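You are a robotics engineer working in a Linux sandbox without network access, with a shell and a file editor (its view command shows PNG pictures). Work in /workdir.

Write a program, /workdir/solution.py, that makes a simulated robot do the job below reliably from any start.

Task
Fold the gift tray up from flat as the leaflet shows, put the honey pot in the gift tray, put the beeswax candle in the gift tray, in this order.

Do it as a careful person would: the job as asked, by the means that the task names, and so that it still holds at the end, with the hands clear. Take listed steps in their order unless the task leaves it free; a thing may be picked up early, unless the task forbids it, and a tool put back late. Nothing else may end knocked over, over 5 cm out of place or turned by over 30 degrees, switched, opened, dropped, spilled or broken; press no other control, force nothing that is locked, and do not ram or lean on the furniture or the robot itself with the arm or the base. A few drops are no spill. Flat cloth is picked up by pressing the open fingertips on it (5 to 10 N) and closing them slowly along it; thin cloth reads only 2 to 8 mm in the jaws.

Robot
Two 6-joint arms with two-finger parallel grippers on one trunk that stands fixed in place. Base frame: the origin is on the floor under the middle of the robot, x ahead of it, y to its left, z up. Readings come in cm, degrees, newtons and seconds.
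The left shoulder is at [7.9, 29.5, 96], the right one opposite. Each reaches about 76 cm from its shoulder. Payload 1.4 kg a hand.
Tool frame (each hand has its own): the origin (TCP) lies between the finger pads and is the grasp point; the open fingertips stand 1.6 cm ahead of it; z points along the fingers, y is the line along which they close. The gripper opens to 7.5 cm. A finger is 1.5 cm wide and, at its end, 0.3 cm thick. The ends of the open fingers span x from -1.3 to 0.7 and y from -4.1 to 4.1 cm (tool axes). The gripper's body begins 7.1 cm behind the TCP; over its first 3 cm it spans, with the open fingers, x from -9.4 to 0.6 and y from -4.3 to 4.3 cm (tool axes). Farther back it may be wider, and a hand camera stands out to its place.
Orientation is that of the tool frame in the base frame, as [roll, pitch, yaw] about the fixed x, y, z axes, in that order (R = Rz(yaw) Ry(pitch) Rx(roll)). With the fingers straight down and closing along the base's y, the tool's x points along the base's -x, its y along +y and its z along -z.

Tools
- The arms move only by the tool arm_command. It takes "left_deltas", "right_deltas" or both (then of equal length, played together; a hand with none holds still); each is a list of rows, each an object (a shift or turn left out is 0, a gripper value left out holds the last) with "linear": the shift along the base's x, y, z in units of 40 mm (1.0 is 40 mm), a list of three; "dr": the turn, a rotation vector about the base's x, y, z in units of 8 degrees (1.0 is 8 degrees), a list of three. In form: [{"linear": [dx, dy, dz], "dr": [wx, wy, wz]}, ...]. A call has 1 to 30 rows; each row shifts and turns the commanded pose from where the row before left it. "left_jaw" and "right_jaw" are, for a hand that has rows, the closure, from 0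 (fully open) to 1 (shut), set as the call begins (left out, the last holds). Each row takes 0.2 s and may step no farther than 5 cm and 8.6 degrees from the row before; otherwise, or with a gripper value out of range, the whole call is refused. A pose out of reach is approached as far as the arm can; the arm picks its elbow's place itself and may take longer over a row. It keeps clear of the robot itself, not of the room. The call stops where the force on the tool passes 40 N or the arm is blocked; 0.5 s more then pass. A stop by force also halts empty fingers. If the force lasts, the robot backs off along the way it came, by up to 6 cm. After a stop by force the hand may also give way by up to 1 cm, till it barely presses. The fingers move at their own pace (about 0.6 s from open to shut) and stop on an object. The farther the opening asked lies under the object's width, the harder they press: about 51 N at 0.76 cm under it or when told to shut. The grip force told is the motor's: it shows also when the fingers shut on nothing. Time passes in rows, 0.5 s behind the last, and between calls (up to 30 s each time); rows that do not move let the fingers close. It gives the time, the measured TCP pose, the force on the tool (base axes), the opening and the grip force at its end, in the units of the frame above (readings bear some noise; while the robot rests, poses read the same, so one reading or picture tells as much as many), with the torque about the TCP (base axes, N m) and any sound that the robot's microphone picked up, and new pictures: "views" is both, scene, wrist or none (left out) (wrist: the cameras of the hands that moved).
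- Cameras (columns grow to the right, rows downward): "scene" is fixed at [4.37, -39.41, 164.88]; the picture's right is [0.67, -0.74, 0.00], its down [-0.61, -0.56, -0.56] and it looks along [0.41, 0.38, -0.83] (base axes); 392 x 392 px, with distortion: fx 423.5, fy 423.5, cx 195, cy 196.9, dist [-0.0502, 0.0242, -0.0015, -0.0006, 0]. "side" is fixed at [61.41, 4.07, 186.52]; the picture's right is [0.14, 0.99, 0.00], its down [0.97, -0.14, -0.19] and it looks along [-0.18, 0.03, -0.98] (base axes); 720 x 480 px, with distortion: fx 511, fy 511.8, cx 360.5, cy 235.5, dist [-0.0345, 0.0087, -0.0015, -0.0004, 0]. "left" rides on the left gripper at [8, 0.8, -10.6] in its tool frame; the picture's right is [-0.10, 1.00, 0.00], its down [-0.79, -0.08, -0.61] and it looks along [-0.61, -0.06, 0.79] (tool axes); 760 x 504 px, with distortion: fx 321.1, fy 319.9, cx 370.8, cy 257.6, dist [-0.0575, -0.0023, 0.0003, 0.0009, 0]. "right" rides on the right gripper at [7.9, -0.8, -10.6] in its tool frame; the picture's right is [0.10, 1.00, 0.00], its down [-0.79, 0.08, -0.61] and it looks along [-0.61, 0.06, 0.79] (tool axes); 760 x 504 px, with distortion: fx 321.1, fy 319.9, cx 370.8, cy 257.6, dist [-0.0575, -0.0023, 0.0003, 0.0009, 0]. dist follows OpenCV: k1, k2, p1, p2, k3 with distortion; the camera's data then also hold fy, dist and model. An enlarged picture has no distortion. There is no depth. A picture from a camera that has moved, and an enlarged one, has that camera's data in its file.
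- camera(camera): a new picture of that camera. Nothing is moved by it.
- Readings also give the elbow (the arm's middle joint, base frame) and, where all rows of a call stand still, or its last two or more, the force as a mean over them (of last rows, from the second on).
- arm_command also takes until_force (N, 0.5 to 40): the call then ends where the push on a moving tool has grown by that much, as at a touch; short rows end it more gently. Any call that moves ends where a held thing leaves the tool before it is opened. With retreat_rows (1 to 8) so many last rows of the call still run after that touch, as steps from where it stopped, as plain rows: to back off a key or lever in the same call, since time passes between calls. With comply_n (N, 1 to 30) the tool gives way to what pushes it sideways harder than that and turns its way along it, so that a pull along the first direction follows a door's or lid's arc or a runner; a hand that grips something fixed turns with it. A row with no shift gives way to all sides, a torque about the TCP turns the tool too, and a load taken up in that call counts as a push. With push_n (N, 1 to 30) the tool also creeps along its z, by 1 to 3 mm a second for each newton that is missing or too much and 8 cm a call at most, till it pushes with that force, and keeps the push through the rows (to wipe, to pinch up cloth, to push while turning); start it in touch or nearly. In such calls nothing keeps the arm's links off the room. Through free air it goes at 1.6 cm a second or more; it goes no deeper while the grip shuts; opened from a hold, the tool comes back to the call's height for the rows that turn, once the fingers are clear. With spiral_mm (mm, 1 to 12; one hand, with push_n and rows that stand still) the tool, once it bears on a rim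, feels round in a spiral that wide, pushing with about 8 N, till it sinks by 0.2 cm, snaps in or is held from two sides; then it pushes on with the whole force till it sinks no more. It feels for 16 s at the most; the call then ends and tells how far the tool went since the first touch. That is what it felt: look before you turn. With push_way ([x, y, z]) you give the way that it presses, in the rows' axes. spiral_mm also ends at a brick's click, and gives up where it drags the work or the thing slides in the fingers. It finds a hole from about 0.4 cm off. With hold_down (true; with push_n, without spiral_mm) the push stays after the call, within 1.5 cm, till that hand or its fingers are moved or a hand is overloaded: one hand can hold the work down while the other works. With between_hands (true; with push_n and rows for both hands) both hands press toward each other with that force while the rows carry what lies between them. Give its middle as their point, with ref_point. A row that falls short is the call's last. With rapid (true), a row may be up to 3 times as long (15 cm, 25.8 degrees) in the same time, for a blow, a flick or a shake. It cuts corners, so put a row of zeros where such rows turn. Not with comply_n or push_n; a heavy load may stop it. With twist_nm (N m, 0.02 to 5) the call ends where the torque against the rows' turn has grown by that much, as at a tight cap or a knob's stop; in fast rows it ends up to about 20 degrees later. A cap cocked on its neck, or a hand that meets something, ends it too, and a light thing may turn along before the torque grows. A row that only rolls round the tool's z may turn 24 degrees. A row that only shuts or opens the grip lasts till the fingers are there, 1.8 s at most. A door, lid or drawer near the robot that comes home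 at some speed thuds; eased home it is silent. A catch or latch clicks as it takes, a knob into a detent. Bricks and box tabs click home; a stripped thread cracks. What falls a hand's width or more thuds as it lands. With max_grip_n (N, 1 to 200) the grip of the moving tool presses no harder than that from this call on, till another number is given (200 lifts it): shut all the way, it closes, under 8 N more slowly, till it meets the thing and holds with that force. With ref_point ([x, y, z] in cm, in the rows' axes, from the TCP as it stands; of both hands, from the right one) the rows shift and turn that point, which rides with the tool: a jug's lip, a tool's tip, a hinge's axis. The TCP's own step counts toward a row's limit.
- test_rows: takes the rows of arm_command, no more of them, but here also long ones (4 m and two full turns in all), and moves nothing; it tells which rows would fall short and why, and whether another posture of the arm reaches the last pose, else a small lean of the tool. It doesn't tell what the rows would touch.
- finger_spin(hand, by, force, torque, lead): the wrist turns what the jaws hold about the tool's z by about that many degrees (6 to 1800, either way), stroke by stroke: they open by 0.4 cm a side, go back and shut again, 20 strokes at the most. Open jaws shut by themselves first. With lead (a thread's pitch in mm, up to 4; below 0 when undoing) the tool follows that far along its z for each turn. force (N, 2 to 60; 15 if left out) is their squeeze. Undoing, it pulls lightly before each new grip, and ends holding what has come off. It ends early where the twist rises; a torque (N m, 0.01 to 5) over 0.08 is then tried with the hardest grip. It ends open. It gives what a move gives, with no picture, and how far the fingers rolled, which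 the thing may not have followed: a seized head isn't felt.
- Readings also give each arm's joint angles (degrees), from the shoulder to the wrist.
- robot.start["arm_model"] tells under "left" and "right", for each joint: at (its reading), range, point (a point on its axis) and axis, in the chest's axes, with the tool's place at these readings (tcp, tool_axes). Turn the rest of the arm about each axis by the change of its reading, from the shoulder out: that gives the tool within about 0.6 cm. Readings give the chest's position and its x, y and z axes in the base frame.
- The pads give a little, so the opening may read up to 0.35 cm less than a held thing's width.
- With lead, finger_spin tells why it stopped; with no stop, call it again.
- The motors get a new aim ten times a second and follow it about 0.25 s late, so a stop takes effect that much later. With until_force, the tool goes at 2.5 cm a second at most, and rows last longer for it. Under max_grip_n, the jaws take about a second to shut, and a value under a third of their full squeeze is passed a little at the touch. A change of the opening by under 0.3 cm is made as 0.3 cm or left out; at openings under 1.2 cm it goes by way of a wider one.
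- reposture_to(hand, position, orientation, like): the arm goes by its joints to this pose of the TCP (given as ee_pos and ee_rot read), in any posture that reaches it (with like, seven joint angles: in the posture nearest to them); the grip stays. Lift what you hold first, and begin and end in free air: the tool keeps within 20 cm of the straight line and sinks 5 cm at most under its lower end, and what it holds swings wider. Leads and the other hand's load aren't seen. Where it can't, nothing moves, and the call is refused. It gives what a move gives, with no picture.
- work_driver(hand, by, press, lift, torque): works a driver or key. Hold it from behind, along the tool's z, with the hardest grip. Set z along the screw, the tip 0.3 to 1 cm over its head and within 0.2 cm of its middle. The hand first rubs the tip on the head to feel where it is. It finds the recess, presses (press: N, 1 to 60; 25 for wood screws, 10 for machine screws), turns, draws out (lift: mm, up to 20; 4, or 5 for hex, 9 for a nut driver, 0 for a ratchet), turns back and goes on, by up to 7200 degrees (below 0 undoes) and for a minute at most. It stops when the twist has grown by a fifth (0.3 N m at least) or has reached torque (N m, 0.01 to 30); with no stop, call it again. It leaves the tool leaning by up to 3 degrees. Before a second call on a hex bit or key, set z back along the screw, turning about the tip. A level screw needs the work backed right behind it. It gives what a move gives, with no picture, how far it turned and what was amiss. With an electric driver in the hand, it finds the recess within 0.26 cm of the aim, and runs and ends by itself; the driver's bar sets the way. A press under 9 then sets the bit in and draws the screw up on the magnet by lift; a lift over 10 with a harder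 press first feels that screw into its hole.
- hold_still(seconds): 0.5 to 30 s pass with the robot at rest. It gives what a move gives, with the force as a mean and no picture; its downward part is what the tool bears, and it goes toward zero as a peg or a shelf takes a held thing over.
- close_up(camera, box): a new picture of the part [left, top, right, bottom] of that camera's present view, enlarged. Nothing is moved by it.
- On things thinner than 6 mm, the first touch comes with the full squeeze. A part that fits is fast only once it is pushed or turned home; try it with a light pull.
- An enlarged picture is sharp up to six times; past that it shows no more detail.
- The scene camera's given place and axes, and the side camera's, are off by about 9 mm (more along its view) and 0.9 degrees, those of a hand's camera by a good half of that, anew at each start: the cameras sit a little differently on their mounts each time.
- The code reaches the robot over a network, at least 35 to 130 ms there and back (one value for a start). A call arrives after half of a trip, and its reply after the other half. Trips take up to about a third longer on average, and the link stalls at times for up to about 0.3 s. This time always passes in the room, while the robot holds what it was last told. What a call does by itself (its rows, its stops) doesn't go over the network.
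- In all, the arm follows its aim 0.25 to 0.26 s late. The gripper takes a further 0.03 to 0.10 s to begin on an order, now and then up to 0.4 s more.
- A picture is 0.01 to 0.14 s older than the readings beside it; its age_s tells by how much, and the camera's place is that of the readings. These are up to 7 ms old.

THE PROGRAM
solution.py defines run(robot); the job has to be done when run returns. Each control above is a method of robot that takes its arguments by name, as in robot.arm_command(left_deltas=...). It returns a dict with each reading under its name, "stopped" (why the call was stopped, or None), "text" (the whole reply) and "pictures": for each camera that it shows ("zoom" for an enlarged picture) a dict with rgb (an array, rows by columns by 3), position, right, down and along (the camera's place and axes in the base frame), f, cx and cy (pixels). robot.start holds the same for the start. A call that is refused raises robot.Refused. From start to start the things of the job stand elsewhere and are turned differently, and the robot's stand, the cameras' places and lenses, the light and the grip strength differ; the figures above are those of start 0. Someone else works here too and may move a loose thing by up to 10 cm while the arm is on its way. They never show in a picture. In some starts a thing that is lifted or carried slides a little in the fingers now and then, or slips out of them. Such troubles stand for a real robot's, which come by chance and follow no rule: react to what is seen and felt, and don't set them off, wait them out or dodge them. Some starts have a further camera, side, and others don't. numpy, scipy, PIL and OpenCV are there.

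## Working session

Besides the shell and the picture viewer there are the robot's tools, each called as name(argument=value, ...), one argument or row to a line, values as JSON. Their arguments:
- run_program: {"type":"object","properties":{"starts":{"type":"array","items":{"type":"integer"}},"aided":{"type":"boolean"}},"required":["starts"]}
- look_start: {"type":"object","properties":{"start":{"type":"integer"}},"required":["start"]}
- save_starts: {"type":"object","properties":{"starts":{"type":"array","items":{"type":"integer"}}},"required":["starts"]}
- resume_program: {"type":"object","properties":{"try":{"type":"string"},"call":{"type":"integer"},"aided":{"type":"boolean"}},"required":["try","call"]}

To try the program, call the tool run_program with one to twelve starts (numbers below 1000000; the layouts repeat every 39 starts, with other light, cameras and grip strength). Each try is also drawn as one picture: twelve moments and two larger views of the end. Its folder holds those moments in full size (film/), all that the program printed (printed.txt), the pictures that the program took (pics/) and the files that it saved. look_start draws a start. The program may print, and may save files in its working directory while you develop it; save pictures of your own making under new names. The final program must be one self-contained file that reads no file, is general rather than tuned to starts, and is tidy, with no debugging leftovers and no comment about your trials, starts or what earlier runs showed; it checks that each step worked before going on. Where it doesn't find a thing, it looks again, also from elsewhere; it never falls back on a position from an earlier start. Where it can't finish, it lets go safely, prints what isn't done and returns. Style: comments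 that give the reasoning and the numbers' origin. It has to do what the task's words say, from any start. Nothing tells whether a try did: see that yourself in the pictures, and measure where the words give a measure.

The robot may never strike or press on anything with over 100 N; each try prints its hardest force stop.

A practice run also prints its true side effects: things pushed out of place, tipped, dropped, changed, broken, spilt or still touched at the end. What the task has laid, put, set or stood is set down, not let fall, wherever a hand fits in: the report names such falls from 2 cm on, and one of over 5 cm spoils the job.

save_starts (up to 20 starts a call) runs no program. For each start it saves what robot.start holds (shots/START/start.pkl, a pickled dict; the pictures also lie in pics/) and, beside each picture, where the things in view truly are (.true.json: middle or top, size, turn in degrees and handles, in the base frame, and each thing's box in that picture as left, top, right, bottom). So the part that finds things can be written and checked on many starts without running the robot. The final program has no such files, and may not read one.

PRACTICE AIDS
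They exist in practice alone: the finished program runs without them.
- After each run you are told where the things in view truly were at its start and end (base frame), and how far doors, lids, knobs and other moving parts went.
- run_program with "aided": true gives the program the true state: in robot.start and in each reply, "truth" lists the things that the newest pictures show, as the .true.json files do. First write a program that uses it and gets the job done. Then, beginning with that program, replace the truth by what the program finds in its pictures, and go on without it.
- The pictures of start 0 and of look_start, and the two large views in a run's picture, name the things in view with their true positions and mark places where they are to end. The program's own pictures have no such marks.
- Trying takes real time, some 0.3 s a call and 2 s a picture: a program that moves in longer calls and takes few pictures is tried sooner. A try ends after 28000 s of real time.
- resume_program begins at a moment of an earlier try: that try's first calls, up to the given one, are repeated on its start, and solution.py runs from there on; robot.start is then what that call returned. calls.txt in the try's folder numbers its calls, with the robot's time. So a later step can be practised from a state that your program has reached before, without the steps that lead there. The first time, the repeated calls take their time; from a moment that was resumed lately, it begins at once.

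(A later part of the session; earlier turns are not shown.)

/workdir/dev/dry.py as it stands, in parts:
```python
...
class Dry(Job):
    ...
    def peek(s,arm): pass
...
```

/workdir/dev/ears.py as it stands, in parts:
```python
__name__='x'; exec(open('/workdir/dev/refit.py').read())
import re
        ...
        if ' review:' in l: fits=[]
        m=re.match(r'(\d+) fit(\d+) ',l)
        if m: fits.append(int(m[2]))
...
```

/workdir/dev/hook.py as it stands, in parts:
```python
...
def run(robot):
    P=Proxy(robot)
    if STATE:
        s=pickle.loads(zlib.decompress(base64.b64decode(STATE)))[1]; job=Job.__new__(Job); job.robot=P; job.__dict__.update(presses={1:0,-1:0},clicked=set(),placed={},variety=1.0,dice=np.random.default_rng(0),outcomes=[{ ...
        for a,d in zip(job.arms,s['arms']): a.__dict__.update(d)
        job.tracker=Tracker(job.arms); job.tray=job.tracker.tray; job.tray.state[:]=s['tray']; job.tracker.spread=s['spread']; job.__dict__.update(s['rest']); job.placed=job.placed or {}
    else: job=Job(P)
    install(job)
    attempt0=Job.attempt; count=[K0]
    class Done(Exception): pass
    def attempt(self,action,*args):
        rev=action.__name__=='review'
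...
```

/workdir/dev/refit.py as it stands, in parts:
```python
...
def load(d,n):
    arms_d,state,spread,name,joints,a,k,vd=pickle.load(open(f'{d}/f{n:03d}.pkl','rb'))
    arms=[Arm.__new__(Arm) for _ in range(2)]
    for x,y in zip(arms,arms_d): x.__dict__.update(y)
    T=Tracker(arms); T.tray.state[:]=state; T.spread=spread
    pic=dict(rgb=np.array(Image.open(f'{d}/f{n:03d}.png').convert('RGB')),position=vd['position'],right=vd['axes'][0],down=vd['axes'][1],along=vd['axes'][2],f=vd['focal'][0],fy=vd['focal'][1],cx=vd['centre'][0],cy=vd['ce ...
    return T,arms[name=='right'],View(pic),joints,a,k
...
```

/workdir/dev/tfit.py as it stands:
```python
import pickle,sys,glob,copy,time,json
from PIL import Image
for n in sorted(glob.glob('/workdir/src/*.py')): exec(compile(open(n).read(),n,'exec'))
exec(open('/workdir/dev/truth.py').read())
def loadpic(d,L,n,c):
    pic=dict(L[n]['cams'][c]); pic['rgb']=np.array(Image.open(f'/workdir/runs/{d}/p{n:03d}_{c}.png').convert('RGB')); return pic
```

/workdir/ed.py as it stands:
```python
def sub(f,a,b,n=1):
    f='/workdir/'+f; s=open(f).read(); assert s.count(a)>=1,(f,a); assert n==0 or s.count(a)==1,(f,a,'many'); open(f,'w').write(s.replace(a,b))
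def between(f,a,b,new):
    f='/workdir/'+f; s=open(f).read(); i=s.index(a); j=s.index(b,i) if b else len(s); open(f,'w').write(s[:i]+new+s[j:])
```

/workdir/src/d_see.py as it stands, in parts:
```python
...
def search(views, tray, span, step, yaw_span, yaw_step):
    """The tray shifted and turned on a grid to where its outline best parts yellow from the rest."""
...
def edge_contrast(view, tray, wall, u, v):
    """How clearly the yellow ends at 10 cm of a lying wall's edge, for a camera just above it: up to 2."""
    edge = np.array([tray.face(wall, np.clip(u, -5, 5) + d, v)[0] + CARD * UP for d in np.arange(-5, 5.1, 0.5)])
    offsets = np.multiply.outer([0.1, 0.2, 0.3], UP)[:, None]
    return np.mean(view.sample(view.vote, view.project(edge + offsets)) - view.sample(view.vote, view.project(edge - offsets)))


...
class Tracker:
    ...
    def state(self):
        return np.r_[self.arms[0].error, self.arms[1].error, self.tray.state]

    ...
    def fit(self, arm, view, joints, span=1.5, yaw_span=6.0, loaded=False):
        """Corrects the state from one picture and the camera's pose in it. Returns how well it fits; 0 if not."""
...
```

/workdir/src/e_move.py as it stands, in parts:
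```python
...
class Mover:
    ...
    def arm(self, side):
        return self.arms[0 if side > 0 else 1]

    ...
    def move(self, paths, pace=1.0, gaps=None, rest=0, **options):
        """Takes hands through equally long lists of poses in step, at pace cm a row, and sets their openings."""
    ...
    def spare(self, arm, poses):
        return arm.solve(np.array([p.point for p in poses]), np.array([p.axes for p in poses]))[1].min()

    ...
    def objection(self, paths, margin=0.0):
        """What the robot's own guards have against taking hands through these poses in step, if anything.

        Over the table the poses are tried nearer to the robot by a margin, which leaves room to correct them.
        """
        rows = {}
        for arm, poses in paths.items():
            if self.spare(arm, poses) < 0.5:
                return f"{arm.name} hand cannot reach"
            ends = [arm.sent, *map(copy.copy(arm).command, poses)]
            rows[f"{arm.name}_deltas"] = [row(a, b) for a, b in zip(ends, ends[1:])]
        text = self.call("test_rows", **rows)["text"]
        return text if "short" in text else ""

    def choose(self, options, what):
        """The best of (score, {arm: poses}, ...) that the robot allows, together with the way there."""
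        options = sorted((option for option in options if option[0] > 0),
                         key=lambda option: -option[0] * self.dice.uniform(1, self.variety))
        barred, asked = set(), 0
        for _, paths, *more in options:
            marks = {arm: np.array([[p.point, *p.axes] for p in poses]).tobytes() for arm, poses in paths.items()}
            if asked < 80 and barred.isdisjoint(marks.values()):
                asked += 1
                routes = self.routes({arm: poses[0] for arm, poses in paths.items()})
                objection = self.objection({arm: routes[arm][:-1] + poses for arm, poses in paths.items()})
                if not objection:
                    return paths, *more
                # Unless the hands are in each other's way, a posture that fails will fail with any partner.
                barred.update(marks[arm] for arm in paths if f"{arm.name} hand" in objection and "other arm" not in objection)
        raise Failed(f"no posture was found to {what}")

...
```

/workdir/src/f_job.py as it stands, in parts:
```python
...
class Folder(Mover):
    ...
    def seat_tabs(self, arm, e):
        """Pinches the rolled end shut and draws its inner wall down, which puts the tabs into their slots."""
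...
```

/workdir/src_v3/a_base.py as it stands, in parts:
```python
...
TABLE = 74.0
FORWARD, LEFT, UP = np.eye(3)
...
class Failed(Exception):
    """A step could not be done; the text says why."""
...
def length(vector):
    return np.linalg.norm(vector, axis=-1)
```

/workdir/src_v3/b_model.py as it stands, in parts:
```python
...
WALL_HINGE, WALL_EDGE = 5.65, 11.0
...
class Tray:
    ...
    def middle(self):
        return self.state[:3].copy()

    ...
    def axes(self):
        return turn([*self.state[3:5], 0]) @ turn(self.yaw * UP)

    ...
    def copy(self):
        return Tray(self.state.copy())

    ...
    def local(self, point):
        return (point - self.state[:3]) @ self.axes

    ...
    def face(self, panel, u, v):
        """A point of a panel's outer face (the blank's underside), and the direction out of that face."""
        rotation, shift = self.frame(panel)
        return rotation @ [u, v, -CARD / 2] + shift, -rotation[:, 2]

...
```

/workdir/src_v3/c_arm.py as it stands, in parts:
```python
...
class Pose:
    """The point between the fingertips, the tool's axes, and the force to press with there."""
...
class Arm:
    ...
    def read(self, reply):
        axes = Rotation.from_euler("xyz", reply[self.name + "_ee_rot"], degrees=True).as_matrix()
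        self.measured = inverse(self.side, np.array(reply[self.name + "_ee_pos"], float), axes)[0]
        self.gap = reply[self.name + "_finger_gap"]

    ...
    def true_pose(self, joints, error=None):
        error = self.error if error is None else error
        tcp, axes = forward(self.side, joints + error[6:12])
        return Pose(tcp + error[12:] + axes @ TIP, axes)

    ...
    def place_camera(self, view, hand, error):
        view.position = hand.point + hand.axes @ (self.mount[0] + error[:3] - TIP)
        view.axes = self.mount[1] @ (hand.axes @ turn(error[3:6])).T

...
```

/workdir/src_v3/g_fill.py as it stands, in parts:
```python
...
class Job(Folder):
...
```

```bash
cd /workdir && cat src/d_see.py; cat dev/dry.py dev/load.py
```

```text
# ---------------------------------------------------------------- seeing

class View:
    """One picture with its camera; the camera's pose may be corrected by a fit."""

    def __init__(self, picture):
        self.rgb = np.asarray(picture["rgb"])
        self.position = np.array(picture["position"], float)
        self.axes = np.array([picture["right"], picture["down"], picture["along"]], float)
        self.focal = np.array([picture["f"], picture.get("fy", picture["f"])], float)
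        self.centre = np.array([picture["cx"], picture["cy"]], float)
        self.dist = picture.get("dist", [0.0] * 5)
        red, green, blue = cv2.split(cv2.GaussianBlur(self.rgb.astype(np.float32), (0, 0), 0.7))
        # Green against blue is 0.6 to 0.9 on the yellow card, lit or shaded, and under 0.35 on wood.
        self.yellow = (green - blue) / (green + blue + 16)
        dark = (np.maximum(red, green) < 62) & (self.yellow < 0.42)
        # Broad dark areas are the robot's hands; the card's dark cut edges are too thin to count.
        self.hidden = cv2.dilate(cv2.morphologyEx(dark.astype(np.uint8), cv2.MORPH_OPEN, np.ones((9, 9))),
                                 np.ones((7, 7))).astype(np.float32)
        # +1 where the picture is yellow, -1 where it is not, 0 where a hand is in the way.
        self.vote = np.clip((self.yellow - 0.4) / 0.1, -1, 1) * (1 - self.hidden)

    def project(self, points):
        local = (np.asarray(points, float) - self.position) @ self.axes.T
        depth = np.maximum(local[..., 2], 1e-3)
        x, y = local[..., 0] / depth, local[..., 1] / depth
        k1, k2, p1, p2, k3 = self.dist
        r = np.minimum(x * x + y * y, 3.0)
        gain = 1 + k1 * r + k2 * r * r + k3 * r ** 3
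        bent = np.stack([x * gain + 2 * p1 * x * y + p2 * (r + 2 * x * x),
                         y * gain + p1 * (r + 2 * y * y) + 2 * p2 * x * y], -1)
        return np.clip(bent * self.focal + self.centre, -1e4, 1e4)

    def ground(self, pixel, height):
        """Where the ray through a pixel meets a level plane."""
        lens = np.array([[self.focal[0], 0, self.centre[0]], [0, self.focal[1], self.centre[1]], [0, 0, 1]])
        ray = np.r_[cv2.undistortPoints(np.array([[pixel]], float), lens, np.array(self.dist))[0, 0], 1] @ self.axes
        return self.position + ray * (height - self.position[2]) / min(ray[2], -1e-3)

    def sample(self, image, pixels, outside=0.0):
        pixels = pixels.astype(np.float32)
        return cv2.remap(image, pixels[..., 0], pixels[..., 1], cv2.INTER_LINEAR,
                         borderMode=cv2.BORDER_CONSTANT, borderValue=outside)


def edge_points(tray, sides=0):
    """Points along the cut edges (sides of 1 or -1 put them on a face), their way out of the card, its normal."""
    rotations, shifts = (part[EDGE_PANEL] for part in tray.frames())
    points = np.einsum("nij,nj->ni", rotations, EDGE_PLACE + np.multiply.outer(sides, UP) * CARD / 2) + shifts
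    return points, np.einsum("nij,nj->ni", rotations, EDGE_OUT), rotations[:, :, 2]


def covered(tray, eye, points, own=None):
    """Whether a panel (other than each point's own) lies between the eye and the points."""
    hit = np.zeros(len(points), bool)
    for k, (rotation, shift, panel) in enumerate(zip(*tray.frames(), PANELS.values())):
        a, b = (eye - shift) @ rotation, (points - shift) @ rotation
        t = a[2] / np.where(abs(a[2] - b[:, 2]) < 1e-9, 1e-9, a[2] - b[:, 2])
        cross = a[:2] + t[:, None] * (b[:, :2] - a[:2])
        outline = np.array(panel[3])
        edge = np.roll(outline, -1, 0) - outline
        offset = cross[:, None] - outline
        area = edge[:, 0] * offset[..., 1] - edge[:, 1] * offset[..., 0]
        inside = (area >= 0).all(1) | (area <= 0).all(1)
        hit |= inside & (t > 0) & (t < 1) & (True if own is None else own != k)
    return hit


def backed(tray, eye, points, own=None):
    """Whether the eye sees card in the direction of the points, however far behind them."""
    return covered(tray, eye, eye + 3 * (points - eye), own)


def match_edges(view, tray, reach):
    """Looks across each visible model edge, up to reach pixels, for where the yellow ends.

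    Returns which points were looked at, which were found, where, the direction looked along, and on which face.
    """
    eye = view.position
    middles, outward, facing = edge_points(tray)
    to_eye = (eye - middles) / length(eye - middles)[:, None]
    cut_shows = (outward * to_eye).sum(1) > 0.3
    sides = np.sign((facing * to_eye).sum(1))
    pixels = view.project(middles)
    along = view.project(middles + 0.05 * np.cross(facing, outward)) - pixels
    normal = along[:, ::-1] * [1, -1] / (length(along)[:, None] + 1e-9)
    wide, thick = ((normal * (view.project(middles + 0.05 * way) - pixels)).sum(1) / 0.05 for way in (outward, facing))
    # A face seen nearly edge-on (under 2.5 px per cm) shows too little yellow, but its brown cut
    # face ends the yellow of the card behind it. So does that of any edge with card behind.
    thin = abs(wide) < 2.5
    near, far = (backed(tray, eye, middles + 0.6 * way * sides[:, None] * facing, EDGE_PANEL) for way in SIGNS)
    sides = np.where(thin & ~near, -sides, sides)
    normal *= np.where(thin, -sides * np.sign(thick), np.sign(wide))[:, None]
    points = edge_points(tray, sides)[0]
    pixels = view.project(points)
    usable = np.where(thin, cut_shows & (near | far) & (abs(thick) > 5),
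                      cut_shows | (EDGE_PANEL == 0) | ~backed(tray, eye, points + 0.3 * outward, EDGE_PANEL))
    usable &= ~covered(tray, eye, points - 0.15 * outward, EDGE_PANEL)
    usable &= view.sample(view.hidden, pixels[None], 1.0)[0] < 0.5
    steps = np.arange(-reach - 3, reach + 4)
    line = pixels[:, None] + steps[None, :, None] * normal[:, None]
    profile = view.sample(view.yellow, line)
    inner = (profile[:, :-6] + profile[:, 1:-5] + profile[:, 2:-4]) / 3
    drop = inner - (profile[:, 4:-2] + profile[:, 5:-1]) / 2
    drop[(inner < 0.45) | (view.sample(view.hidden, line, 1.0)[:, 3:-3] > 0.5)] = 0
    weight = np.minimum(drop, 0.35) * np.exp(-0.5 * (steps[3:-3] / reach) ** 2) + 0.1 * drop
    peak = (drop >= np.roll(drop, 1, 1)) & (drop >= np.roll(drop, -1, 1))
    peak[:, [0, -1]] = False
    best = np.argmax(weight * peak, 1)
    rows = np.arange(len(best))
    found = usable & peak[rows, best] & (drop[rows, best] > 0.17)
    before, here, after = (drop[rows, np.clip(best + k, 0, 2 * reach)] for k in (-1, 0, 1))
    fine = np.clip(0.5 * (before - after) / np.minimum(before - 2 * here + after, -1e-6), -0.5, 0.5)
    return usable, found, pixels + (best - reach + fine)[:, None] * normal, normal, sides


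def search(views, tray, span, step, yaw_span, yaw_step):
    """The tray shifted and turned on a grid to where its outline best parts yellow from the rest."""
    probes = []
    for view in views:
        points, outward, _ = (part[EDGE_PANEL > 0][::3] for part in edge_points(tray))
        outside = points + max(0.6, step / 2) * outward
        outside = outside[~backed(tray, view.position, outside)]
        inside = points - max(0.6, step / 2) * outward
        probes.append((np.r_[inside, outside] - tray.middle, np.r_[np.ones(len(inside)), -np.ones(len(outside))]))
    steps = step * np.arange(-round(span / step), round(span / step) + 1)
    shifts = np.array([[x, y, 0] for x in steps for y in steps])
    yaws = yaw_step * np.arange(-round(yaw_span / yaw_step), round(yaw_span / yaw_step) + 1)
    score = np.array([sum(view.sample(view.vote, view.project((tray.middle + shifts)[:, None]
                                                               + points @ turn(yaw * UP).T)) @ signs
                          for view, (points, signs) in zip(views, probes)) for yaw in yaws])
    # Among equal scores the nearest place wins.
    score = score - 0.3 * length(shifts) / step - 0.3 * abs(yaws)[:, None] / yaw_step
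    yaw, shift = np.unravel_index(score.argmax(), score.shape)
    return tray.copy().move(yaws[yaw] * UP, tray.middle, shifts[shift])


def edge_contrast(view, tray, wall, u, v):
    """How clearly the yellow ends at 10 cm of a lying wall's edge, for a camera just above it: up to 2."""
    edge = np.array([tray.face(wall, np.clip(u, -5, 5) + d, v)[0] + CARD * UP for d in np.arange(-5, 5.1, 0.5)])
    offsets = np.multiply.outer([0.1, 0.2, 0.3], UP)[:, None]
    return np.mean(view.sample(view.vote, view.project(edge + offsets)) - view.sample(view.vote, view.project(edge - offsets)))


def find_fingertips(views, guesses):
    """The two open fingertips: the top of what stays dark in all of one hand's pictures, near each guess."""
    bright = cv2.GaussianBlur(np.max([view.rgb.max(2) for view in views], 0).astype(np.float32), (0, 0), 0.6)
    tips = []
    for left, top in guesses.astype(int) - 45:
        patch = cv2.resize(bright[top:top + 130, left:left + 90], None, fx=3, fy=3)
        dark = cv2.morphologyEx((patch < np.percentile(patch, [8, 70]).mean()).astype(np.uint8),
                                cv2.MORPH_OPEN, np.ones((7, 7)))
        labels = ndimage.label(dark)[0]
        rows, columns = np.nonzero(labels == np.bincount(labels[-1], minlength=2)[1:].argmax() + 1)
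        if len(rows) == 0 or rows.min() == 0:
            return None
        tips.append([left + (columns[rows < rows.min() + 6].mean() - 1) / 3, top + (rows.min() - 1) / 3])
    return np.array(tips)


def find_table_edge(views, tray):
    """x of the table's front edge: the longest straight step from dark to pale wood on this side of the tray."""
    xs, ys = np.arange(5, tray.middle[0] - 2, 0.1), np.arange(-30, 30, 0.5)
    best = (0.0, None)
    for slope in np.arange(-0.06, 0.061, 0.01):
        grid = np.stack(np.broadcast_arrays(xs[:, None] + slope * ys, ys, TABLE), -1)
        support = np.zeros(len(xs) - 6)
        for view in views:
            pixels = view.project(grid)
            blue = view.sample(view.rgb[..., 2].astype(np.float32), pixels, np.nan)
            yellow = view.sample(view.yellow, pixels) > 0.55
            wood = np.percentile(view.rgb[..., 2], 80)
            step = np.clip((blue[6:] - blue[:-6]) / wood, 0, 0.6) * (blue[6:] > 0.5 * wood)
            support += np.nansum(step * ~yellow[:-6], 1)
        support = ndimage.gaussian_filter1d(support, 2.0)
        best = max(best, (support.max(), xs[3 + support.argmax()]), key=lambda pair: pair[0])
    # A full step of 0.6 along 12 cm is the least that counts.
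    return best[1] if best[0] > 0.6 * 24 else None


# Radius against height of the two things, as measured in pictures. Where the pot turns its pale
# label to the camera, only the part above the label is coloured, so that is a second outline.
SHAPES = {"honey pot": np.array([[[2.55, 0.1], [2.6, 4.9], [2.55, 6.5]], [[2.6, 4.0], [2.6, 4.9], [2.55, 6.5]]]),
          "beeswax candle": np.array([[[2.2, 0.1], [2.3, 1.0], [2.15, 2.0], [1.8, 3.0], [1.25, 4.0], [0.5, 4.7]]])}


def against_table(view, tray):
    """What sets a thing off from the table, namely its deep colour, and where the tray does not spoil that."""
    red, _, blue = cv2.split(view.rgb.astype(np.float32))
    usable = 1 - view.hidden
    for corners in tray.outlines():
        if ((corners - view.position) @ view.axes[2]).min() > 1:
            hull = cv2.convexHull(view.project(corners).astype(np.int32))
            cv2.polylines(cv2.fillConvexPoly(usable, hull, 0), [hull], True, 0, 9)
    return np.clip(((red - blue) / (red + blue + 16) - 0.3) / 0.3, 0, 1), usable


def against_tray(view, tray):
    """In the tray a thing stands out only by being lighter than the shaded card, as seen through the opening."""
    opening = view.project([tray.at(7.5 * e, 5 * s, END_HEIGHT) for e, s in ((1, 1), (1, -1), (-1, -1), (-1, 1))])
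    usable = cv2.fillConvexPoly(np.zeros_like(view.hidden), opening.astype(np.int32), 1) * (1 - view.hidden)
    return np.log(cv2.GaussianBlur(view.rgb[..., 0].astype(np.float32), (0, 0), 0.7) + 16), usable


def outline_score(view, shapes, feet, offset, image, usable):
    """For each foot point, how much higher an image is just inside the thing's outline than outside."""
    ray = feet + 3 * UP - view.position
    level = np.cross(ray, UP)
    rising = np.cross(level, ray)
    around = np.arange(0, 360, 12)[:, None, None]
    normal = cos(around) * level / length(level)[:, None] + sin(around) * rising / length(rising)[:, None]
    flat = length(normal[..., :2])[..., None] + 1e-6
    scores = []
    for shape in shapes:
        radius, height = shape[(flat * shape[:, 0] + normal[..., 2:] * shape[:, 1]).argmax(-1)].transpose(2, 0, 1)
        rim = feet + radius[..., None] * normal * [1, 1, 0] / flat + height[..., None] * UP
        inside, outside = view.project(rim - offset * normal), view.project(rim + offset * normal)
        seen = view.sample(usable, inside) * view.sample(usable, outside)
        scores.append((seen * (view.sample(image, inside) - view.sample(image, outside))).mean(0))
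    return np.mean(scores, 0)


def orangeness(view, foot):
    """How far the reddest part of what stands there leans to red: honey is above 0.2, wax and card below."""
    points = foot + np.mgrid[-1.5:1.6:0.5, -1.5:1.6:0.5, 0.5:4.6:0.5].reshape(3, -1).T
    red, green, blue = view.sample(view.rgb.astype(np.float32), view.project(points)[None])[0].T
    deep = (red - blue) / (red + blue + 16) > 0.5
    return np.percentile(((red - green) / (red + green + 1))[deep], 85) if deep.sum() > 60 else np.nan


def find_thing(name, views, tray, low, high, alone=False):
    """The foot of a thing that stands between two corners on the table, or None.

    Unless it is known to be alone there, its colour has to tell it from the other thing.
    """
    shape = SHAPES[name]
    feet = np.mgrid[low[0]:high[0], low[1]:high[1], TABLE:TABLE + 1].reshape(3, -1).T
    images = {view: against_table(view, tray) for view in views}
    scores = np.array([outline_score(view, shape, feet, 0.8, *images[view]) for view in views])
    # The leaflet's yellow drawings stand off the table, so no two views agree on a place for them.
    total = scores.sum(0)
    for _ in range(6):
        best = total.argmax()
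        if scores[:, best].max() > 0.35:
            clear = [view for view, score in zip(views, scores[:, best]) if score > 0.6 * scores[:, best].max()]
            # From straight above the pot shows only its lid, so one picture of the honey is enough.
            hues = [hue for hue in (orangeness(view, feet[best]) for view in clear) if not np.isnan(hue)]
            if alone or hues and (max(hues) > 0.2) == (name == "honey pot"):
                near = feet[best] + np.mgrid[-1.5:1.55:0.1, -1.5:1.55:0.1, 0:1].reshape(3, -1).T
                return near[sum(outline_score(view, shape, near, 0.25, *images[view]) for view in clear).argmax()]
        total[length(feet - feet[best]) < 6] = -1
    return None


def find_in_tray(name, views, tray, near):
    """The foot of a thing that stands in the tray within 3 cm of a point, or None."""
    feet = np.array([tray.at(u, v, CARD) for u, v in np.mgrid[-5.5:5.6:0.3, -2.7:2.8:0.3].reshape(2, -1).T])
    scores = sum(outline_score(view, SHAPES[name], feet, 0.35, *against_tray(view, tray)) for view in views)
    scores = scores * (length((feet - near)[:, :2]) < 3) / len(views)
    # The empty tray's own shading scores up to 0.1, a thing 0.15 and more.
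    return feet[scores.argmax()] if scores.max() > 0.125 else None


class Tracker:
    """A Kalman filter over both arms' calibration and the tray, fed with the card's edges in hand pictures.

    The hands truly lie some degrees and millimetres from their readings. Constant joint offsets,
    a shift of the arm and the camera's seat explain that to about 1 mm and 0.4 degrees.
    """

    ARM_SPREAD = np.r_[[0.5] * 3, [0.4] * 3, [1.0, 1.0, 1.0, 1.5, 1.5, 2.0], [0.7] * 3]
    # The corner of each open finger that its camera sees as the tip, in tool axes from the TCP.
    FINGERTIPS = np.array([[0.72, -3.92, 1.55], [0.72, 3.92, 1.55]])

    def __init__(self, arms):
        self.arms = arms
        self.tray = Tray(np.r_[42.0, 0.0, TABLE, np.zeros(3 + len(HINGES))])
        self.spread = np.diag(np.r_[self.ARM_SPREAD, self.ARM_SPREAD, np.full(len(self.tray.state), 0.2)] ** 2)
        self.doubt(10, 30)

    def reset(self, index, spread):
        self.spread[index, :] = self.spread[:, index] = 0
        self.spread[index, index] = spread ** 2

    def doubt(self, shift, yaw, lean=0.0, folds=None):
        """Says how far off the tray's state may be now that it was handled; without lean it lies on the table."""
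        for k, spread in enumerate([shift, shift, shift if lean else 0.03, lean + 0.15, lean + 0.15, yaw]):
            self.reset(30 + k, spread)
        for hinge, spread in (folds or {}).items():
            self.reset(36 + HINGES.index(hinge), spread)

    def part(self, arm):
        return slice(0, 15) if arm is self.arms[0] else slice(15, 30)

    @property
    def state(self):
        return np.r_[self.arms[0].error, self.arms[1].error, self.tray.state]

    def store(self, state, spread):
        for arm in self.arms:
            arm.error = state[self.part(arm)].copy()
        self.tray.state[:] = state[30:48]
        self.spread = spread[:48, :48].copy()

    def seat_camera(self, arm, views):
        """Finds how the camera sits on its hand from where it sees the open fingertips."""
        view, state = views[0], self.state

        def tips(x):
            arm.place_camera(view, Pose(TIP, np.eye(3)), x[self.part(arm)])
            return view.project(self.FINGERTIPS).ravel()

        joints, guess = arm.joints_in(view), tips(state)
        slope = np.array([tips(state + step) - guess for step in 0.01 * np.eye(48)]).T / 0.01
        arm.place_camera(view, arm.true_pose(joints, np.zeros(15)), np.zeros(15))
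        seen = find_fingertips(views, guess.reshape(2, 2))
        if seen is None:
            return False
        miss = seen.ravel() - guess
        weight = np.linalg.inv(slope @ self.spread @ slope.T + 1.5 ** 2 * np.eye(4))
        if miss @ weight @ miss > 25:
            return False
        gain = self.spread @ slope.T @ weight
        self.store(state + gain @ miss, self.spread - gain @ slope @ self.spread)
        return True

    def fit(self, arm, view, joints, span=1.5, yaw_span=6.0, loaded=False):
        """Corrects the state from one picture and the camera's pose in it. Returns how well it fits; 0 if not."""
        # The last six numbers are this one picture's unexplained hand pose, which grows under load.
        wobble = np.repeat([0.4, 1.2] if loaded else [0.12, 0.4], 3)
        prior = np.r_[self.state, np.zeros(6)]
        spread = np.diag(np.r_[np.zeros(48), wobble ** 2])
        spread[:48, :48] = self.spread
        precision = np.linalg.inv(spread)

        def model(x):
            hand = arm.true_pose(joints, x[self.part(arm)])
            arm.place_camera(view, hand.turned(x[51:], hand.point).moved(x[48:51]), x[self.part(arm)])
            return Tray(x[30:48])

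        def misses(x):
            points = edge_points(model(x), sides)[0][found]
            return np.einsum("ni,ni->n", view.project(points) - pixels[found], normals[found])

        state = prior.copy()
        tray = model(state)
        if span > 3:
            tray = search([view], tray, span, 1.5, yaw_span, 5.0)
        state[30:48] = search([view], tray, min(span, 2.0), 0.5, min(yaw_span, 6.0), 2.0).state
        free = np.r_[np.arange(48)[self.part(arm)], 30:54]
        for reach in (16, 16, 10, 6, 4):
            usable, found, pixels, normals, sides = match_edges(view, model(state), reach)
            if found.sum() < 25:
                break
            miss, slope = misses(state), np.zeros((found.sum(), len(state)))
            slope[:, free] = np.array([misses(state + step) - miss for step in 0.01 * np.eye(54)[free]]).T / 0.01
            start, left = state, miss
            for _ in range(4):
                weighted = slope.T / (reach / 3) ** 2 / (1 + (4 * left / reach) ** 2)
                spread = np.linalg.inv(precision + weighted @ slope)
                state = prior + spread @ weighted @ (slope @ (start - prior) - miss)
                left = miss + slope @ (state - start)
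        usable, found, *_ = match_edges(view, model(state), 3)
        self.quality = usable.sum(), found.sum(), (state - prior) @ precision @ (state - prior)
        if found.sum() < max(25, 0.55 * usable.sum()) or self.quality[2] > 70:
            model(prior)
            return 0
        self.store(state, spread)
        return found.sum() - usable.sum() / 2
# dry run of the planning on all layouts: the tray does what the program expects
exec(open('/workdir/dev/tfit.py').read())
import traceback
LAY=np.load('/workdir/layouts.npy')
class Dry(Job):
    def __init__(s,k,verbose):
        class R: start=pickle.load(open(f'/workdir/shots/{k}/start.pkl','rb'))
        Job.__init__(s,R); s.k=k; s.log=[]; s.verbose=verbose; s.rows=0
        _,edge,dx,y,yaw,px,py,cx,cy,*_=LAY[k]; s.edge=edge
        s.tray.state[[0,1,5]]=edge+dx,y,wrap(yaw,180)
        s.things={'honey pot':np.array([edge+px,py,74]),'beeswax candle':np.array([edge+cx,cy,74])}
        rng=np.random.default_rng(k+SEED)
        for a in s.arms: a.error[6:12]=rng.normal(size=6)*[1,1,1,1.5,1.5,2]*0.8
        s.travel({a:Pose([34,30*a.side,CRUISE+4],pointing(180)) for a in s.arms})
    def call(s,control,**kw):
        for a in s.arms:
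            a.measured=a.planned.copy()
            if a.name+'_jaw' in kw: a.gap=max(0.2,7.5*(1-kw[a.name+'_jaw']))
        s.rows+=max([len(v) for k,v in kw.items() if 'deltas' in k]+[0])+2.5+5*kw.get('seconds',0)
        s.heard+='click'
        return {'stopped':None}
    def look(s,*a,guesses=(),**k):
        s.looks=getattr(s,'looks',0)+len(a)
        if guesses: s.tray.state[:]=guesses[0].state
        return []
    def picture(s,arm): return None,None
    def notice(s,*a,**k): return list(s.things)
    def holds(s,*a): return True
    def peek(s,arm): pass
    def objection(s,paths): return next((a.name+" hand" for a,p in paths.items() if s.spare(a,p)<0.5),"")
    def choose(s,options,what,*a,**k):
        options=list(options); t=time.time()
        r=Job.choose(s,options,what,*a,**k); best=max(o[0] for o in options)
        s.log.append('%s %.1f'%(what.split()[0],best))
        if s.verbose: print('   ',what,len(options),'%.1f'%best,[x for x in r[1:] if isinstance(x,(tuple,int,float))],*[f'{arm.name[0]} {p[-1].point} cam{angle_of(*p[-1].axes[:2,0]):.0f} tilt{np.degrees(np.arccos(-p[-1].axes[2,2])):.0f} way{angle_of(*p[-1].axes[:2,2]):.0f}' for arm,p in r[0].items()])
        return r
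SEED=0
def find_table_edge(*a): return None
if __name__=='__main__':
    k1=int(sys.argv[1]); ks=[int(x) for x in sys.argv[2:]] or range(39)
    for k in ks:
        t=time.time(); j=Dry(k,len(ks)<3)
        try:
            for _ in range(k1):
                step=j.next_step()
                if not step: break
                step[0](*step[1:]); j.review()
            r='ok'
        except Failed as e:
            r='FAILED '+str(e)
            if len(ks)<3: traceback.print_exc()
        print(k,'e%.0f'%j.edge,'(%.0f,%.0f)'%tuple(j.tray.middle[:2]),r,'|',', '.join(j.log),'| %.0fs cpu %.0fs'%(j.rows*0.2,time.time()-t),flush=True)
# exec this: job_at(run,k) gives a Dry job in the state of a checkpoint
import sys; _a=sys.argv; __n=__name__; __name__='x'; exec(open('/workdir/dev/dry.py').read()); __name__=__n
h=open('/workdir/dev/hook.py').read(); exec(h[h.index('def st(t)'):h.index('def install')])
np.set_printoptions(precision=1,suppress=True,linewidth=200)
def job_at(run,k):
    d=glob.glob(f'/workdir/runs/{run}*')[0]; s=pickle.load(open(f'{d}/state{k}.pkl','rb'))[1]; j=Dry(3,True)
    for a,x in zip(j.arms,s['arms']): a.__dict__.update(x)
    j.tray.state[:]=s['tray']; j.tracker.spread=s['spread']; j.__dict__.update(s['rest']); print(st(j.tray)); return j
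```

```bash
cd /workdir && cat > /tmp/e.py <<'EOF'
exec(open('/workdir/ed.py').read())
sub('src/e_move.py','''        for arm, poses in paths.items():
            if self.spare(arm, poses) < 0.5:
                return f"{arm.name} hand cannot reach"
''','''        for arm, poses in paths.items():
            poses = [Pose(p.point - margin * FORWARD, p.axes, p.force) if margin and p.point[0] > self.edge else p
                     for p in poses]
            if self.spare(arm, poses) < 0.5:
                return f"{arm.name} hand cannot reach"
''')
between('src/e_move.py','''        options = sorted((option for option in options if option[0] > 0),''','''        raise Failed(f"no posture was found''','''        # One that is allowed only without a margin counts for less than half.
        options = sorted(((worth * score * self.dice.uniform(1, self.variety), margin, *rest)
                          for score, *rest in options if score > 0 for worth, margin in ((1, 0.6), (0.4, 0))),
                         key=lambda option: -option[0])
        barred, asked = set(), 0
        for _, margin, paths, *more in options:
            marks = {arm: (margin, np.array([[p.point, *p.axes] for p in poses]).tobytes()) for arm, poses in paths.items()}
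            if asked < 120 and barred.isdisjoint(marks.values()):
                asked += 1
                routes = self.routes({arm: poses[0] for arm, poses in paths.items()})
                objection = self.objection({arm: routes[arm][:-1] + poses for arm, poses in paths.items()}, margin)
                if not objection:
                    return paths, *more
                # Unless the hands are in each other's way, a posture that fails will fail with any partner.
                barred.update(marks[arm] for arm in paths if f"{arm.name} hand" in objection and "other arm" not in objection)
''')
sub('dev/hook.py',"presses={1:0,-1:0},","presses={1:0,-1:0},straightened=set(),")
sub('dev/dry.py',"def objection(s,paths):","def objection(s,paths,margin=0):")
EOF
cat ed.py; python3 /tmp/e.py; sed -n 228,250p src/e_move.py; sed -n 248,265p src/f_job.py; cat dev/tfit.py | head -30; cat dry.sh
```

```text
def sub(f,a,b,n=1):
    f='/workdir/'+f; s=open(f).read(); assert s.count(a)>=1,(f,a); assert n==0 or s.count(a)==1,(f,a,'many'); open(f,'w').write(s.replace(a,b))
def between(f,a,b,new):
    f='/workdir/'+f; s=open(f).read(); i=s.index(a); j=s.index(b,i) if b else len(s); open(f,'w').write(s[:i]+new+s[j:])
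        """The best of (score, {arm: poses}, ...) that the robot allows, together with the way there."""
        # One that is allowed only without a margin counts for less than half.
        options = sorted(((worth * score * self.dice.uniform(1, self.variety), margin, *rest)
                          for score, *rest in options if score > 0 for worth, margin in ((1, 0.6), (0.4, 0))),
                         key=lambda option: -option[0])
        barred, asked = set(), 0
        for _, margin, paths, *more in options:
            marks = {arm: (margin, np.array([[p.point, *p.axes] for p in poses]).tobytes()) for arm, poses in paths.items()}
            if asked < 120 and barred.isdisjoint(marks.values()):
                asked += 1
                routes = self.routes({arm: poses[0] for arm, poses in paths.items()})
                objection = self.objection({arm: routes[arm][:-1] + poses for arm, poses in paths.items()}, margin)
                if not objection:
                    return paths, *more
                # Unless the hands are in each other's way, a posture that fails will fail with any partner.
                barred.update(marks[arm] for arm in paths if f"{arm.name} hand" in objection and "other arm" not in objection)
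        raise Failed(f"no posture was found to {what}")

    def picture(self, arm):
        view = View(self.robot.camera(camera=arm.name)["pictures"][arm.name])
        joints = arm.joints_in(view)
        arm.place_camera(view, arm.true_pose(joints), arm.error)
        return view, joints
        flat = self.tray
        spot = wall, flat.local(entry.point)[0], wall[1] * WALL_EDGE
        rate = np.radians(np.cross(axis, flat.face(*spot)[0] - pivot)[2])
        tipped, edge = [flat.copy().move(a * axis, pivot) for a in np.arange(-1, 7, 0.1) / rate], flat.face(*spot)[0]
        # The edge should be 2 cm up; the fingertip just gets under it at 1.4.
        for least in 2.0, 1.8, 1.6, 1.4, 1.4:
            tip(np.clip((TABLE + 3.0 - edge[2]) / rate, -6, 12))
            view = self.picture(hand)[0]
            contrast, best = max((edge_contrast(view, state, *spot), k) for k, state in enumerate(tipped))
            if contrast < 1:
                raise Failed("the wall's edge was not seen")
            edge = tipped[best].face(*spot)[0]
            if least < edge[2] - TABLE < 4.4:
                return self.go(hand, entry.moved((edge - flat.face(*spot)[0]) * [1, 1, 0]), pace=0.8)
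        raise Failed("the blank did not tip up")

    def stand_up(self, hand, s):
        """Shuts the fingers on the wall that lies on the lower one, and folds it."""
import pickle,sys,glob,copy,time,json
from PIL import Image
for n in sorted(glob.glob('/workdir/src/*.py')): exec(compile(open(n).read(),n,'exec'))
exec(open('/workdir/dev/truth.py').read())
def loadpic(d,L,n,c):
    pic=dict(L[n]['cams'][c]); pic['rgb']=np.array(Image.open(f'/workdir/runs/{d}/p{n:03d}_{c}.png').convert('RGB')); return pic
#!/bin/bash
cd /workdir; python3 dev/dry.py ${1:-30} $(seq 0 2 38) > /tmp/a & python3 dev/dry.py ${1:-30} $(seq 1 2 37) > /tmp/b; wait; cat /tmp/a /tmp/b | sort -n | sed -E 's/no posture was found to//; s/, (.)[a-z]* / \1/g' | cut -c1-200
```

```bash
cd /workdir && cat > /tmp/e.py <<'EOF'
exec(open('/workdir/ed.py').read())
sub('dev/dry.py',"a.gap=max(0.2,","a.gap=max(getattr(s,'ming',0.2),")
sub('dev/dry.py',"    def peek(s,arm): pass\n","    def peek(s,arm): pass\n    def seat_tabs(s,*a):\n        s.ming=0.9; Job.seat_tabs(s,*a); s.ming=0.2\n")
sub('dev/dry.py',"SEED=0\n","SEED=0\nreal_contrast=edge_contrast\ndef edge_contrast(view,state,*spot): return real_contrast(view,state,*spot) if view else 2-abs(state.face(*spot)[0][2]-TABLE-3)\n")
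EOF
python3 /tmp/e.py; python3 dev/dry.py 60 5 | cut -c1-220; grep -n -A1 " tip:" runs/053_start16*/out.txt | cut -c1-200 | head -50; cat dev/refit.py
```

```text
    slide the blank 320 3.6 [] l [23.22 12.01 74.48] cam135 tilt14 way135 r [ 40.25 -12.01  74.48] cam-135 tilt14 way-135
    slide the blank 256 3.4 [] l [24.49  9.01 74.48] cam135 tilt14 way135 r [41.81 -8.26 74.65] cam-176 tilt28 way135
    seesaw the blank 288 2.2 [('wall', 1), 2.6] l [34.71  8.27 80.44] cam176 tilt22 way-94 r [ 30.22 -20.18 103.64] cam168 tilt35 way90
    tip the blank up 180 2.1 [] r [31.36 -8.71 79.88] cam164 tilt37 way30 l [ 30.16  19.75 103.64] cam-167 tilt32 way-86
    turn the tray 20 4.7 [('wall', 1)] l [28.93  9.86 79.66] cam-152 tilt40 way-98 r [ 30.22 -20.18 103.64] cam168 tilt35 way90
    turn the tray 22 6.3 [('wall', 1)] l [26.3   5.16 80.06] cam83 tilt31 way-30 r [ 32.13 -18.31 103.64] cam168 tilt35 way90
    push a wall over 3060 2.6 [] l [32.2   6.55 76.31] cam-135 tilt20 way-45 r [38.21 -0.76 74.6 ] cam177 tilt28 way60
    push a wall over 2976 2.5 [] r [37.94  1.25 76.53] cam180 tilt35 way90 l [32.11  8.36 74.49] cam-135 tilt14 way-120
    fold an ear 2750 2.1 [] l [31.01  8.65 76.58] cam114 tilt15 way110 r [37.   -7.25 74.47] cam180 tilt35 way90
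    fold an ear 1650 0.9 [] l [38.99  8.65 76.58] cam-114 tilt15 way70 r [37.   -7.24 74.44] cam180 tilt28 way90
    fold an ear 914 2.2 [] r [31.01 -0.65 76.58] cam-114 tilt15 way-110 l [36.29 15.26 74.6 ] cam177 tilt28 way-120
    fold an ear 914 1.1 [] r [38.99 -0.65 76.58] cam114 tilt15 way-70 l [36.31 15.3  74.66] cam175 tilt35 way-120
    rock the tray 144 2.0 [('wall', 1)] l [29.51 11.31 83.04] cam88 tilt45 way-95 r [ 34.03 -16.44 103.64] cam168 tilt35 way90
    rock the tray 144 1.6 [('wall', 1)] r [29.51 -3.31 83.04] cam-89 tilt57 way95 l [ 34.03  24.44 103.64] cam-166 tilt24 way-73
    roll an end 1295 0.8 [] l [35.  11.9 74.8] cam-180 tilt0 way0 r [34.12  0.23 74.76] cam175 tilt35 way30
    roll an end 1308 0.8 [] r [35.  -3.9 74.8] cam180 tilt0 way0 l [33.73  7.38 74.76] cam85 tilt35 way-60
    put the honey pot in the tray 572 2.8 [] l [35.   7.6 76.6] cam100 tilt0 way0 r [ 34.03 -16.44 103.64] cam168 tilt35 way90
    put the beeswax candle in the tray 572 1.9 [] r [35.03  0.54 75.02] cam-100 tilt12 way80 l [ 34.03  24.44 103.64] cam-166 tilt24 way-73
5 e19 (35,4) ok | slide 3.6, slide 3.4, seesaw 2.2, tip 2.1, turn 4.7, turn 6.3, push 2.6, push 2.5, fold 2.1, fold 0.9, fold 2.2, fold 1.1, rock 2.0, rock 1.6, roll 0.8, roll 0.8, put 2.8, put 1.9 | 570s cpu 14s
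110:71 t90 tip:1347 l 15.8,1.2,0.1 off 0.1,0.1,0.0 0° gap 0.0 F [ 0.  0. -1.]
111-73 fit33 r BAD 43/92 m1 (31.6,0.1,2.2) l0,-10 y5.3 E1/1/2/1 O0/0/1/1/-1/-1 | T (30.1,0.4,2.6) l11,0 y6.0 O0/0/0/-4/0/0
--
133:74 t93 tip:1347 l 15.7,1.3,0.2 off 0.0,0.0,0.0 0° gap 0.0
134:FAILED a move ended early (left hand out of reach, approached as far as the arm can) first_wall:1349 scoop:1298 tip:1347
135-75 t95 back_off:1735 r 36.7,-11.1,3.3 off 0.5,0.2,0.5 2° gap 7.46
--
165:102 t122 tip:1347 r 16.9,-3.8,0.3 off -0.0,-0.2,-0.0 0° gap 0.0 F [ 0.  0. -3.]
166-104 fit58 l BAD 58/124 m3 (30.9,-0.4,2.3) l0,-11 y2.9 E1/1/1/0 O0/0/1/1/-1/-1 | T (29.5,0.0,3.2) l14,0 y3.0 O0/0/0/-4/0/0
--
214:129 t153 tip:1347 r 16.9,-5.6,0.3 off -0.1,-0.2,0.0 1° gap 0.0 F [ 0.  0. -3.]
215-131 fit82 l ok 88/146 m1 (31.0,-0.5,2.1) l0,-10 y3.1 W-1/0 E2/1/1/-1 O0/1/2/1/-1/-1 | T (29.7,-0.1,2.3) l10,0 y3.0 O0/0/0/-4/0/0
--
260:153 t194 tip:1383 l 34.0,5.7,2.0 off 0.0,0.0,0.2 1° gap 0.21
261:154 t196 tip:1383 l 34.0,6.1,1.7 off 0.0,-0.0,0.2 1° gap 0.21
262-156 fit106 r BAD 94/171 m1 (31.2,-1.3,1.0) l-10,0 y1.1 W53/1 E1/1/1/0 O0/1/2/3/-1/-1 | T (29.8,-0.9,1.1) l11,0 y1.0 W54/1 E0/0/1/1 O1/0/0/0/0/0
--
314:186 t240 tip:1383 l 31.1,6.3,2.0 off -0.1,0.2,-0.1 1° gap 0.21
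315:187 t241 tip:1383 l 31.1,6.5,1.8 off -0.2,0.1,-0.1 1° gap 0.21
316-189 fit130 r ok 79/128 m1 (30.6,-0.6,0.7) l-8,0 y-1.3 W51/9 E2/2/2/0 O-1/1/1/3/-1/-1 | T (29.8,-0.1,0.9) l8,0 y0.0 W54/9 E0/0/0/1
# refit.py run n...: repeats saved fits offline with the present code; overlays go to r/NNN.jpg and v.png
import pickle,sys,glob,copy,time,json,os
from PIL import Image
for n in sorted(glob.glob('/workdir/src/*.py')): exec(compile(open(n).read(),n,'exec'))
exec(open('/workdir/dev/truth.py').read())
h=open('/workdir/dev/hook.py').read(); exec(h[h.index('def st(t)'):h.index('def install')])
def load(d,n):
    arms_d,state,spread,name,joints,a,k,vd=pickle.load(open(f'{d}/f{n:03d}.pkl','rb'))
    arms=[Arm.__new__(Arm) for _ in range(2)]
    for x,y in zip(arms,arms_d): x.__dict__.update(y)
    T=Tracker(arms); T.tray.state[:]=state; T.spread=spread
    pic=dict(rgb=np.array(Image.open(f'{d}/f{n:03d}.png').convert('RGB')),position=vd['position'],right=vd['axes'][0],down=vd['axes'][1],along=vd['axes'][2],f=vd['focal'][0],fy=vd['focal'][1],cx=vd['centre'][0],cy=vd['centre'][1],dist=vd['dist'])
    return T,arms[name=='right'],View(pic),joints,a,k
if __name__=='__main__':
    d=glob.glob(f'/workdir/runs/{int(sys.argv[1]):03d}_*')[0]; ims=[]
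    for n in map(int,sys.argv[2:]):
        T,arm,view,joints,a,k=load(d,n); pre=st(T.tray); t=time.time(); ok=T.fit(arm,view,joints,*a,**k)
        print(n,pre[pre.find(' W'):],'->','ok' if ok else 'BAD','%d/%d m%.0f'%(T.quality[1],T.quality[0],T.quality[2]),st(T.tray),'%.2fs'%(time.time()-t)); ims.append(draw(view,T.tray))
    ims=ims[:6]; ims+=[ims[0]*0]*(len(ims)%2); Image.fromarray(np.vstack([np.hstack(ims[i:i+2]) for i in range(0,len(ims),2)])).save('/workdir/v.png')
```

```bash
cd /workdir && cat > /tmp/t.py <<'EOF'
import sys,re
__name__='x'; exec(open('/workdir/dev/refit.py').read())
for d in sorted(glob.glob('runs/05[0-3]_*')):
    L=open(d+'/out.txt').read().split('\n')
    for i,l in enumerate(L[:-1]):
        if ' tip:' in l and ' fit' in L[i+1]:
            n=int(re.search(r'fit(\d+)',L[i+1])[1]); T,arm,view,joints,a,k=load(d,n); t=T.tray
            arm.place_camera(view,arm.true_pose(joints),arm.error)
            nrm=t.axes[:,2]; ax=np.cross(UP,nrm); ang=np.degrees(np.arcsin(length(ax)))
            if ang<1: continue
            ax/=length(ax); sl=np.cross(ax,nrm); pivot=t.middle-sl*(t.middle[2]-TABLE)/sl[2]
            flat=t.copy().move(-ang*ax,pivot); loc=flat.local(arm.true_pose(joints).point); s=int(np.sign(loc[1]))
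            spot=('wall',s),loc[0],s*WALL_EDGE
            rate=np.radians(np.cross(ax,flat.face(*spot)[0]-pivot)[2]); hs=np.arange(-1,7,0.1)
            tipped=[flat.copy().move(x*ax,pivot) for x in hs/rate]
            c=np.array([edge_contrast(view,st_,*spot) for st_ in tipped]); b=c.argmax()
            sec=np.where(abs(hs-hs[b])>0.7,c,-9).max()
            tr=re.search(r'\| T \S+ (l(\d+),0)?',L[i+1])
            print(d[5:],n,'contrast %.2f second %.2f'%(c[b],sec),'h %.1f'%(tipped[b].face(*spot)[0][2]-74),'angle %.1f'%(hs[b]/rate),'true',tr and tr[2],'fit',L[i+1].split('|')[0].split(' ',3)[3][:60])
EOF
python3 /tmp/t.py
```

```text
050_start0 40 contrast 0.72 second 0.05 h 3.9 angle 7.0 true 10 fit ok 76/100 m1 (36.6,3.0,1.1) l-11,0 y0.2 W55/2 E1/3/2/0 O1/1/
050_start16 130 contrast 0.72 second 0.05 h 3.8 angle 8.8 true 11 fit ok 71/108 m1 (30.0,-2.6,1.3) l-11,0 y-1.5 W53/1 E2/2/2/2 O1/
050_start19 76 contrast 0.93 second 0.05 h 3.8 angle 9.0 true 9 fit ok 81/117 m3 (29.8,-1.5,1.3) l-8,0 y-0.3 W50/1 E1/0/2/2 O-1/
050_start2 85 contrast 0.83 second 0.05 h 3.8 angle 8.9 true 10 fit ok 90/128 m1 (29.6,-2.0,1.2) l-11,0 y-1.3 W52/0 E1/1/1/2 O0/Traceback (most recent call last):
  File "/tmp/t.py", line 4, in <module>
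    L=open(d+'/out.txt').read().split('\n')
      ~~~~^^^^^^^^^^^^^^
FileNotFoundError: [Errno 2] No such file or directory: 'runs/051_start23/out.txt'
```

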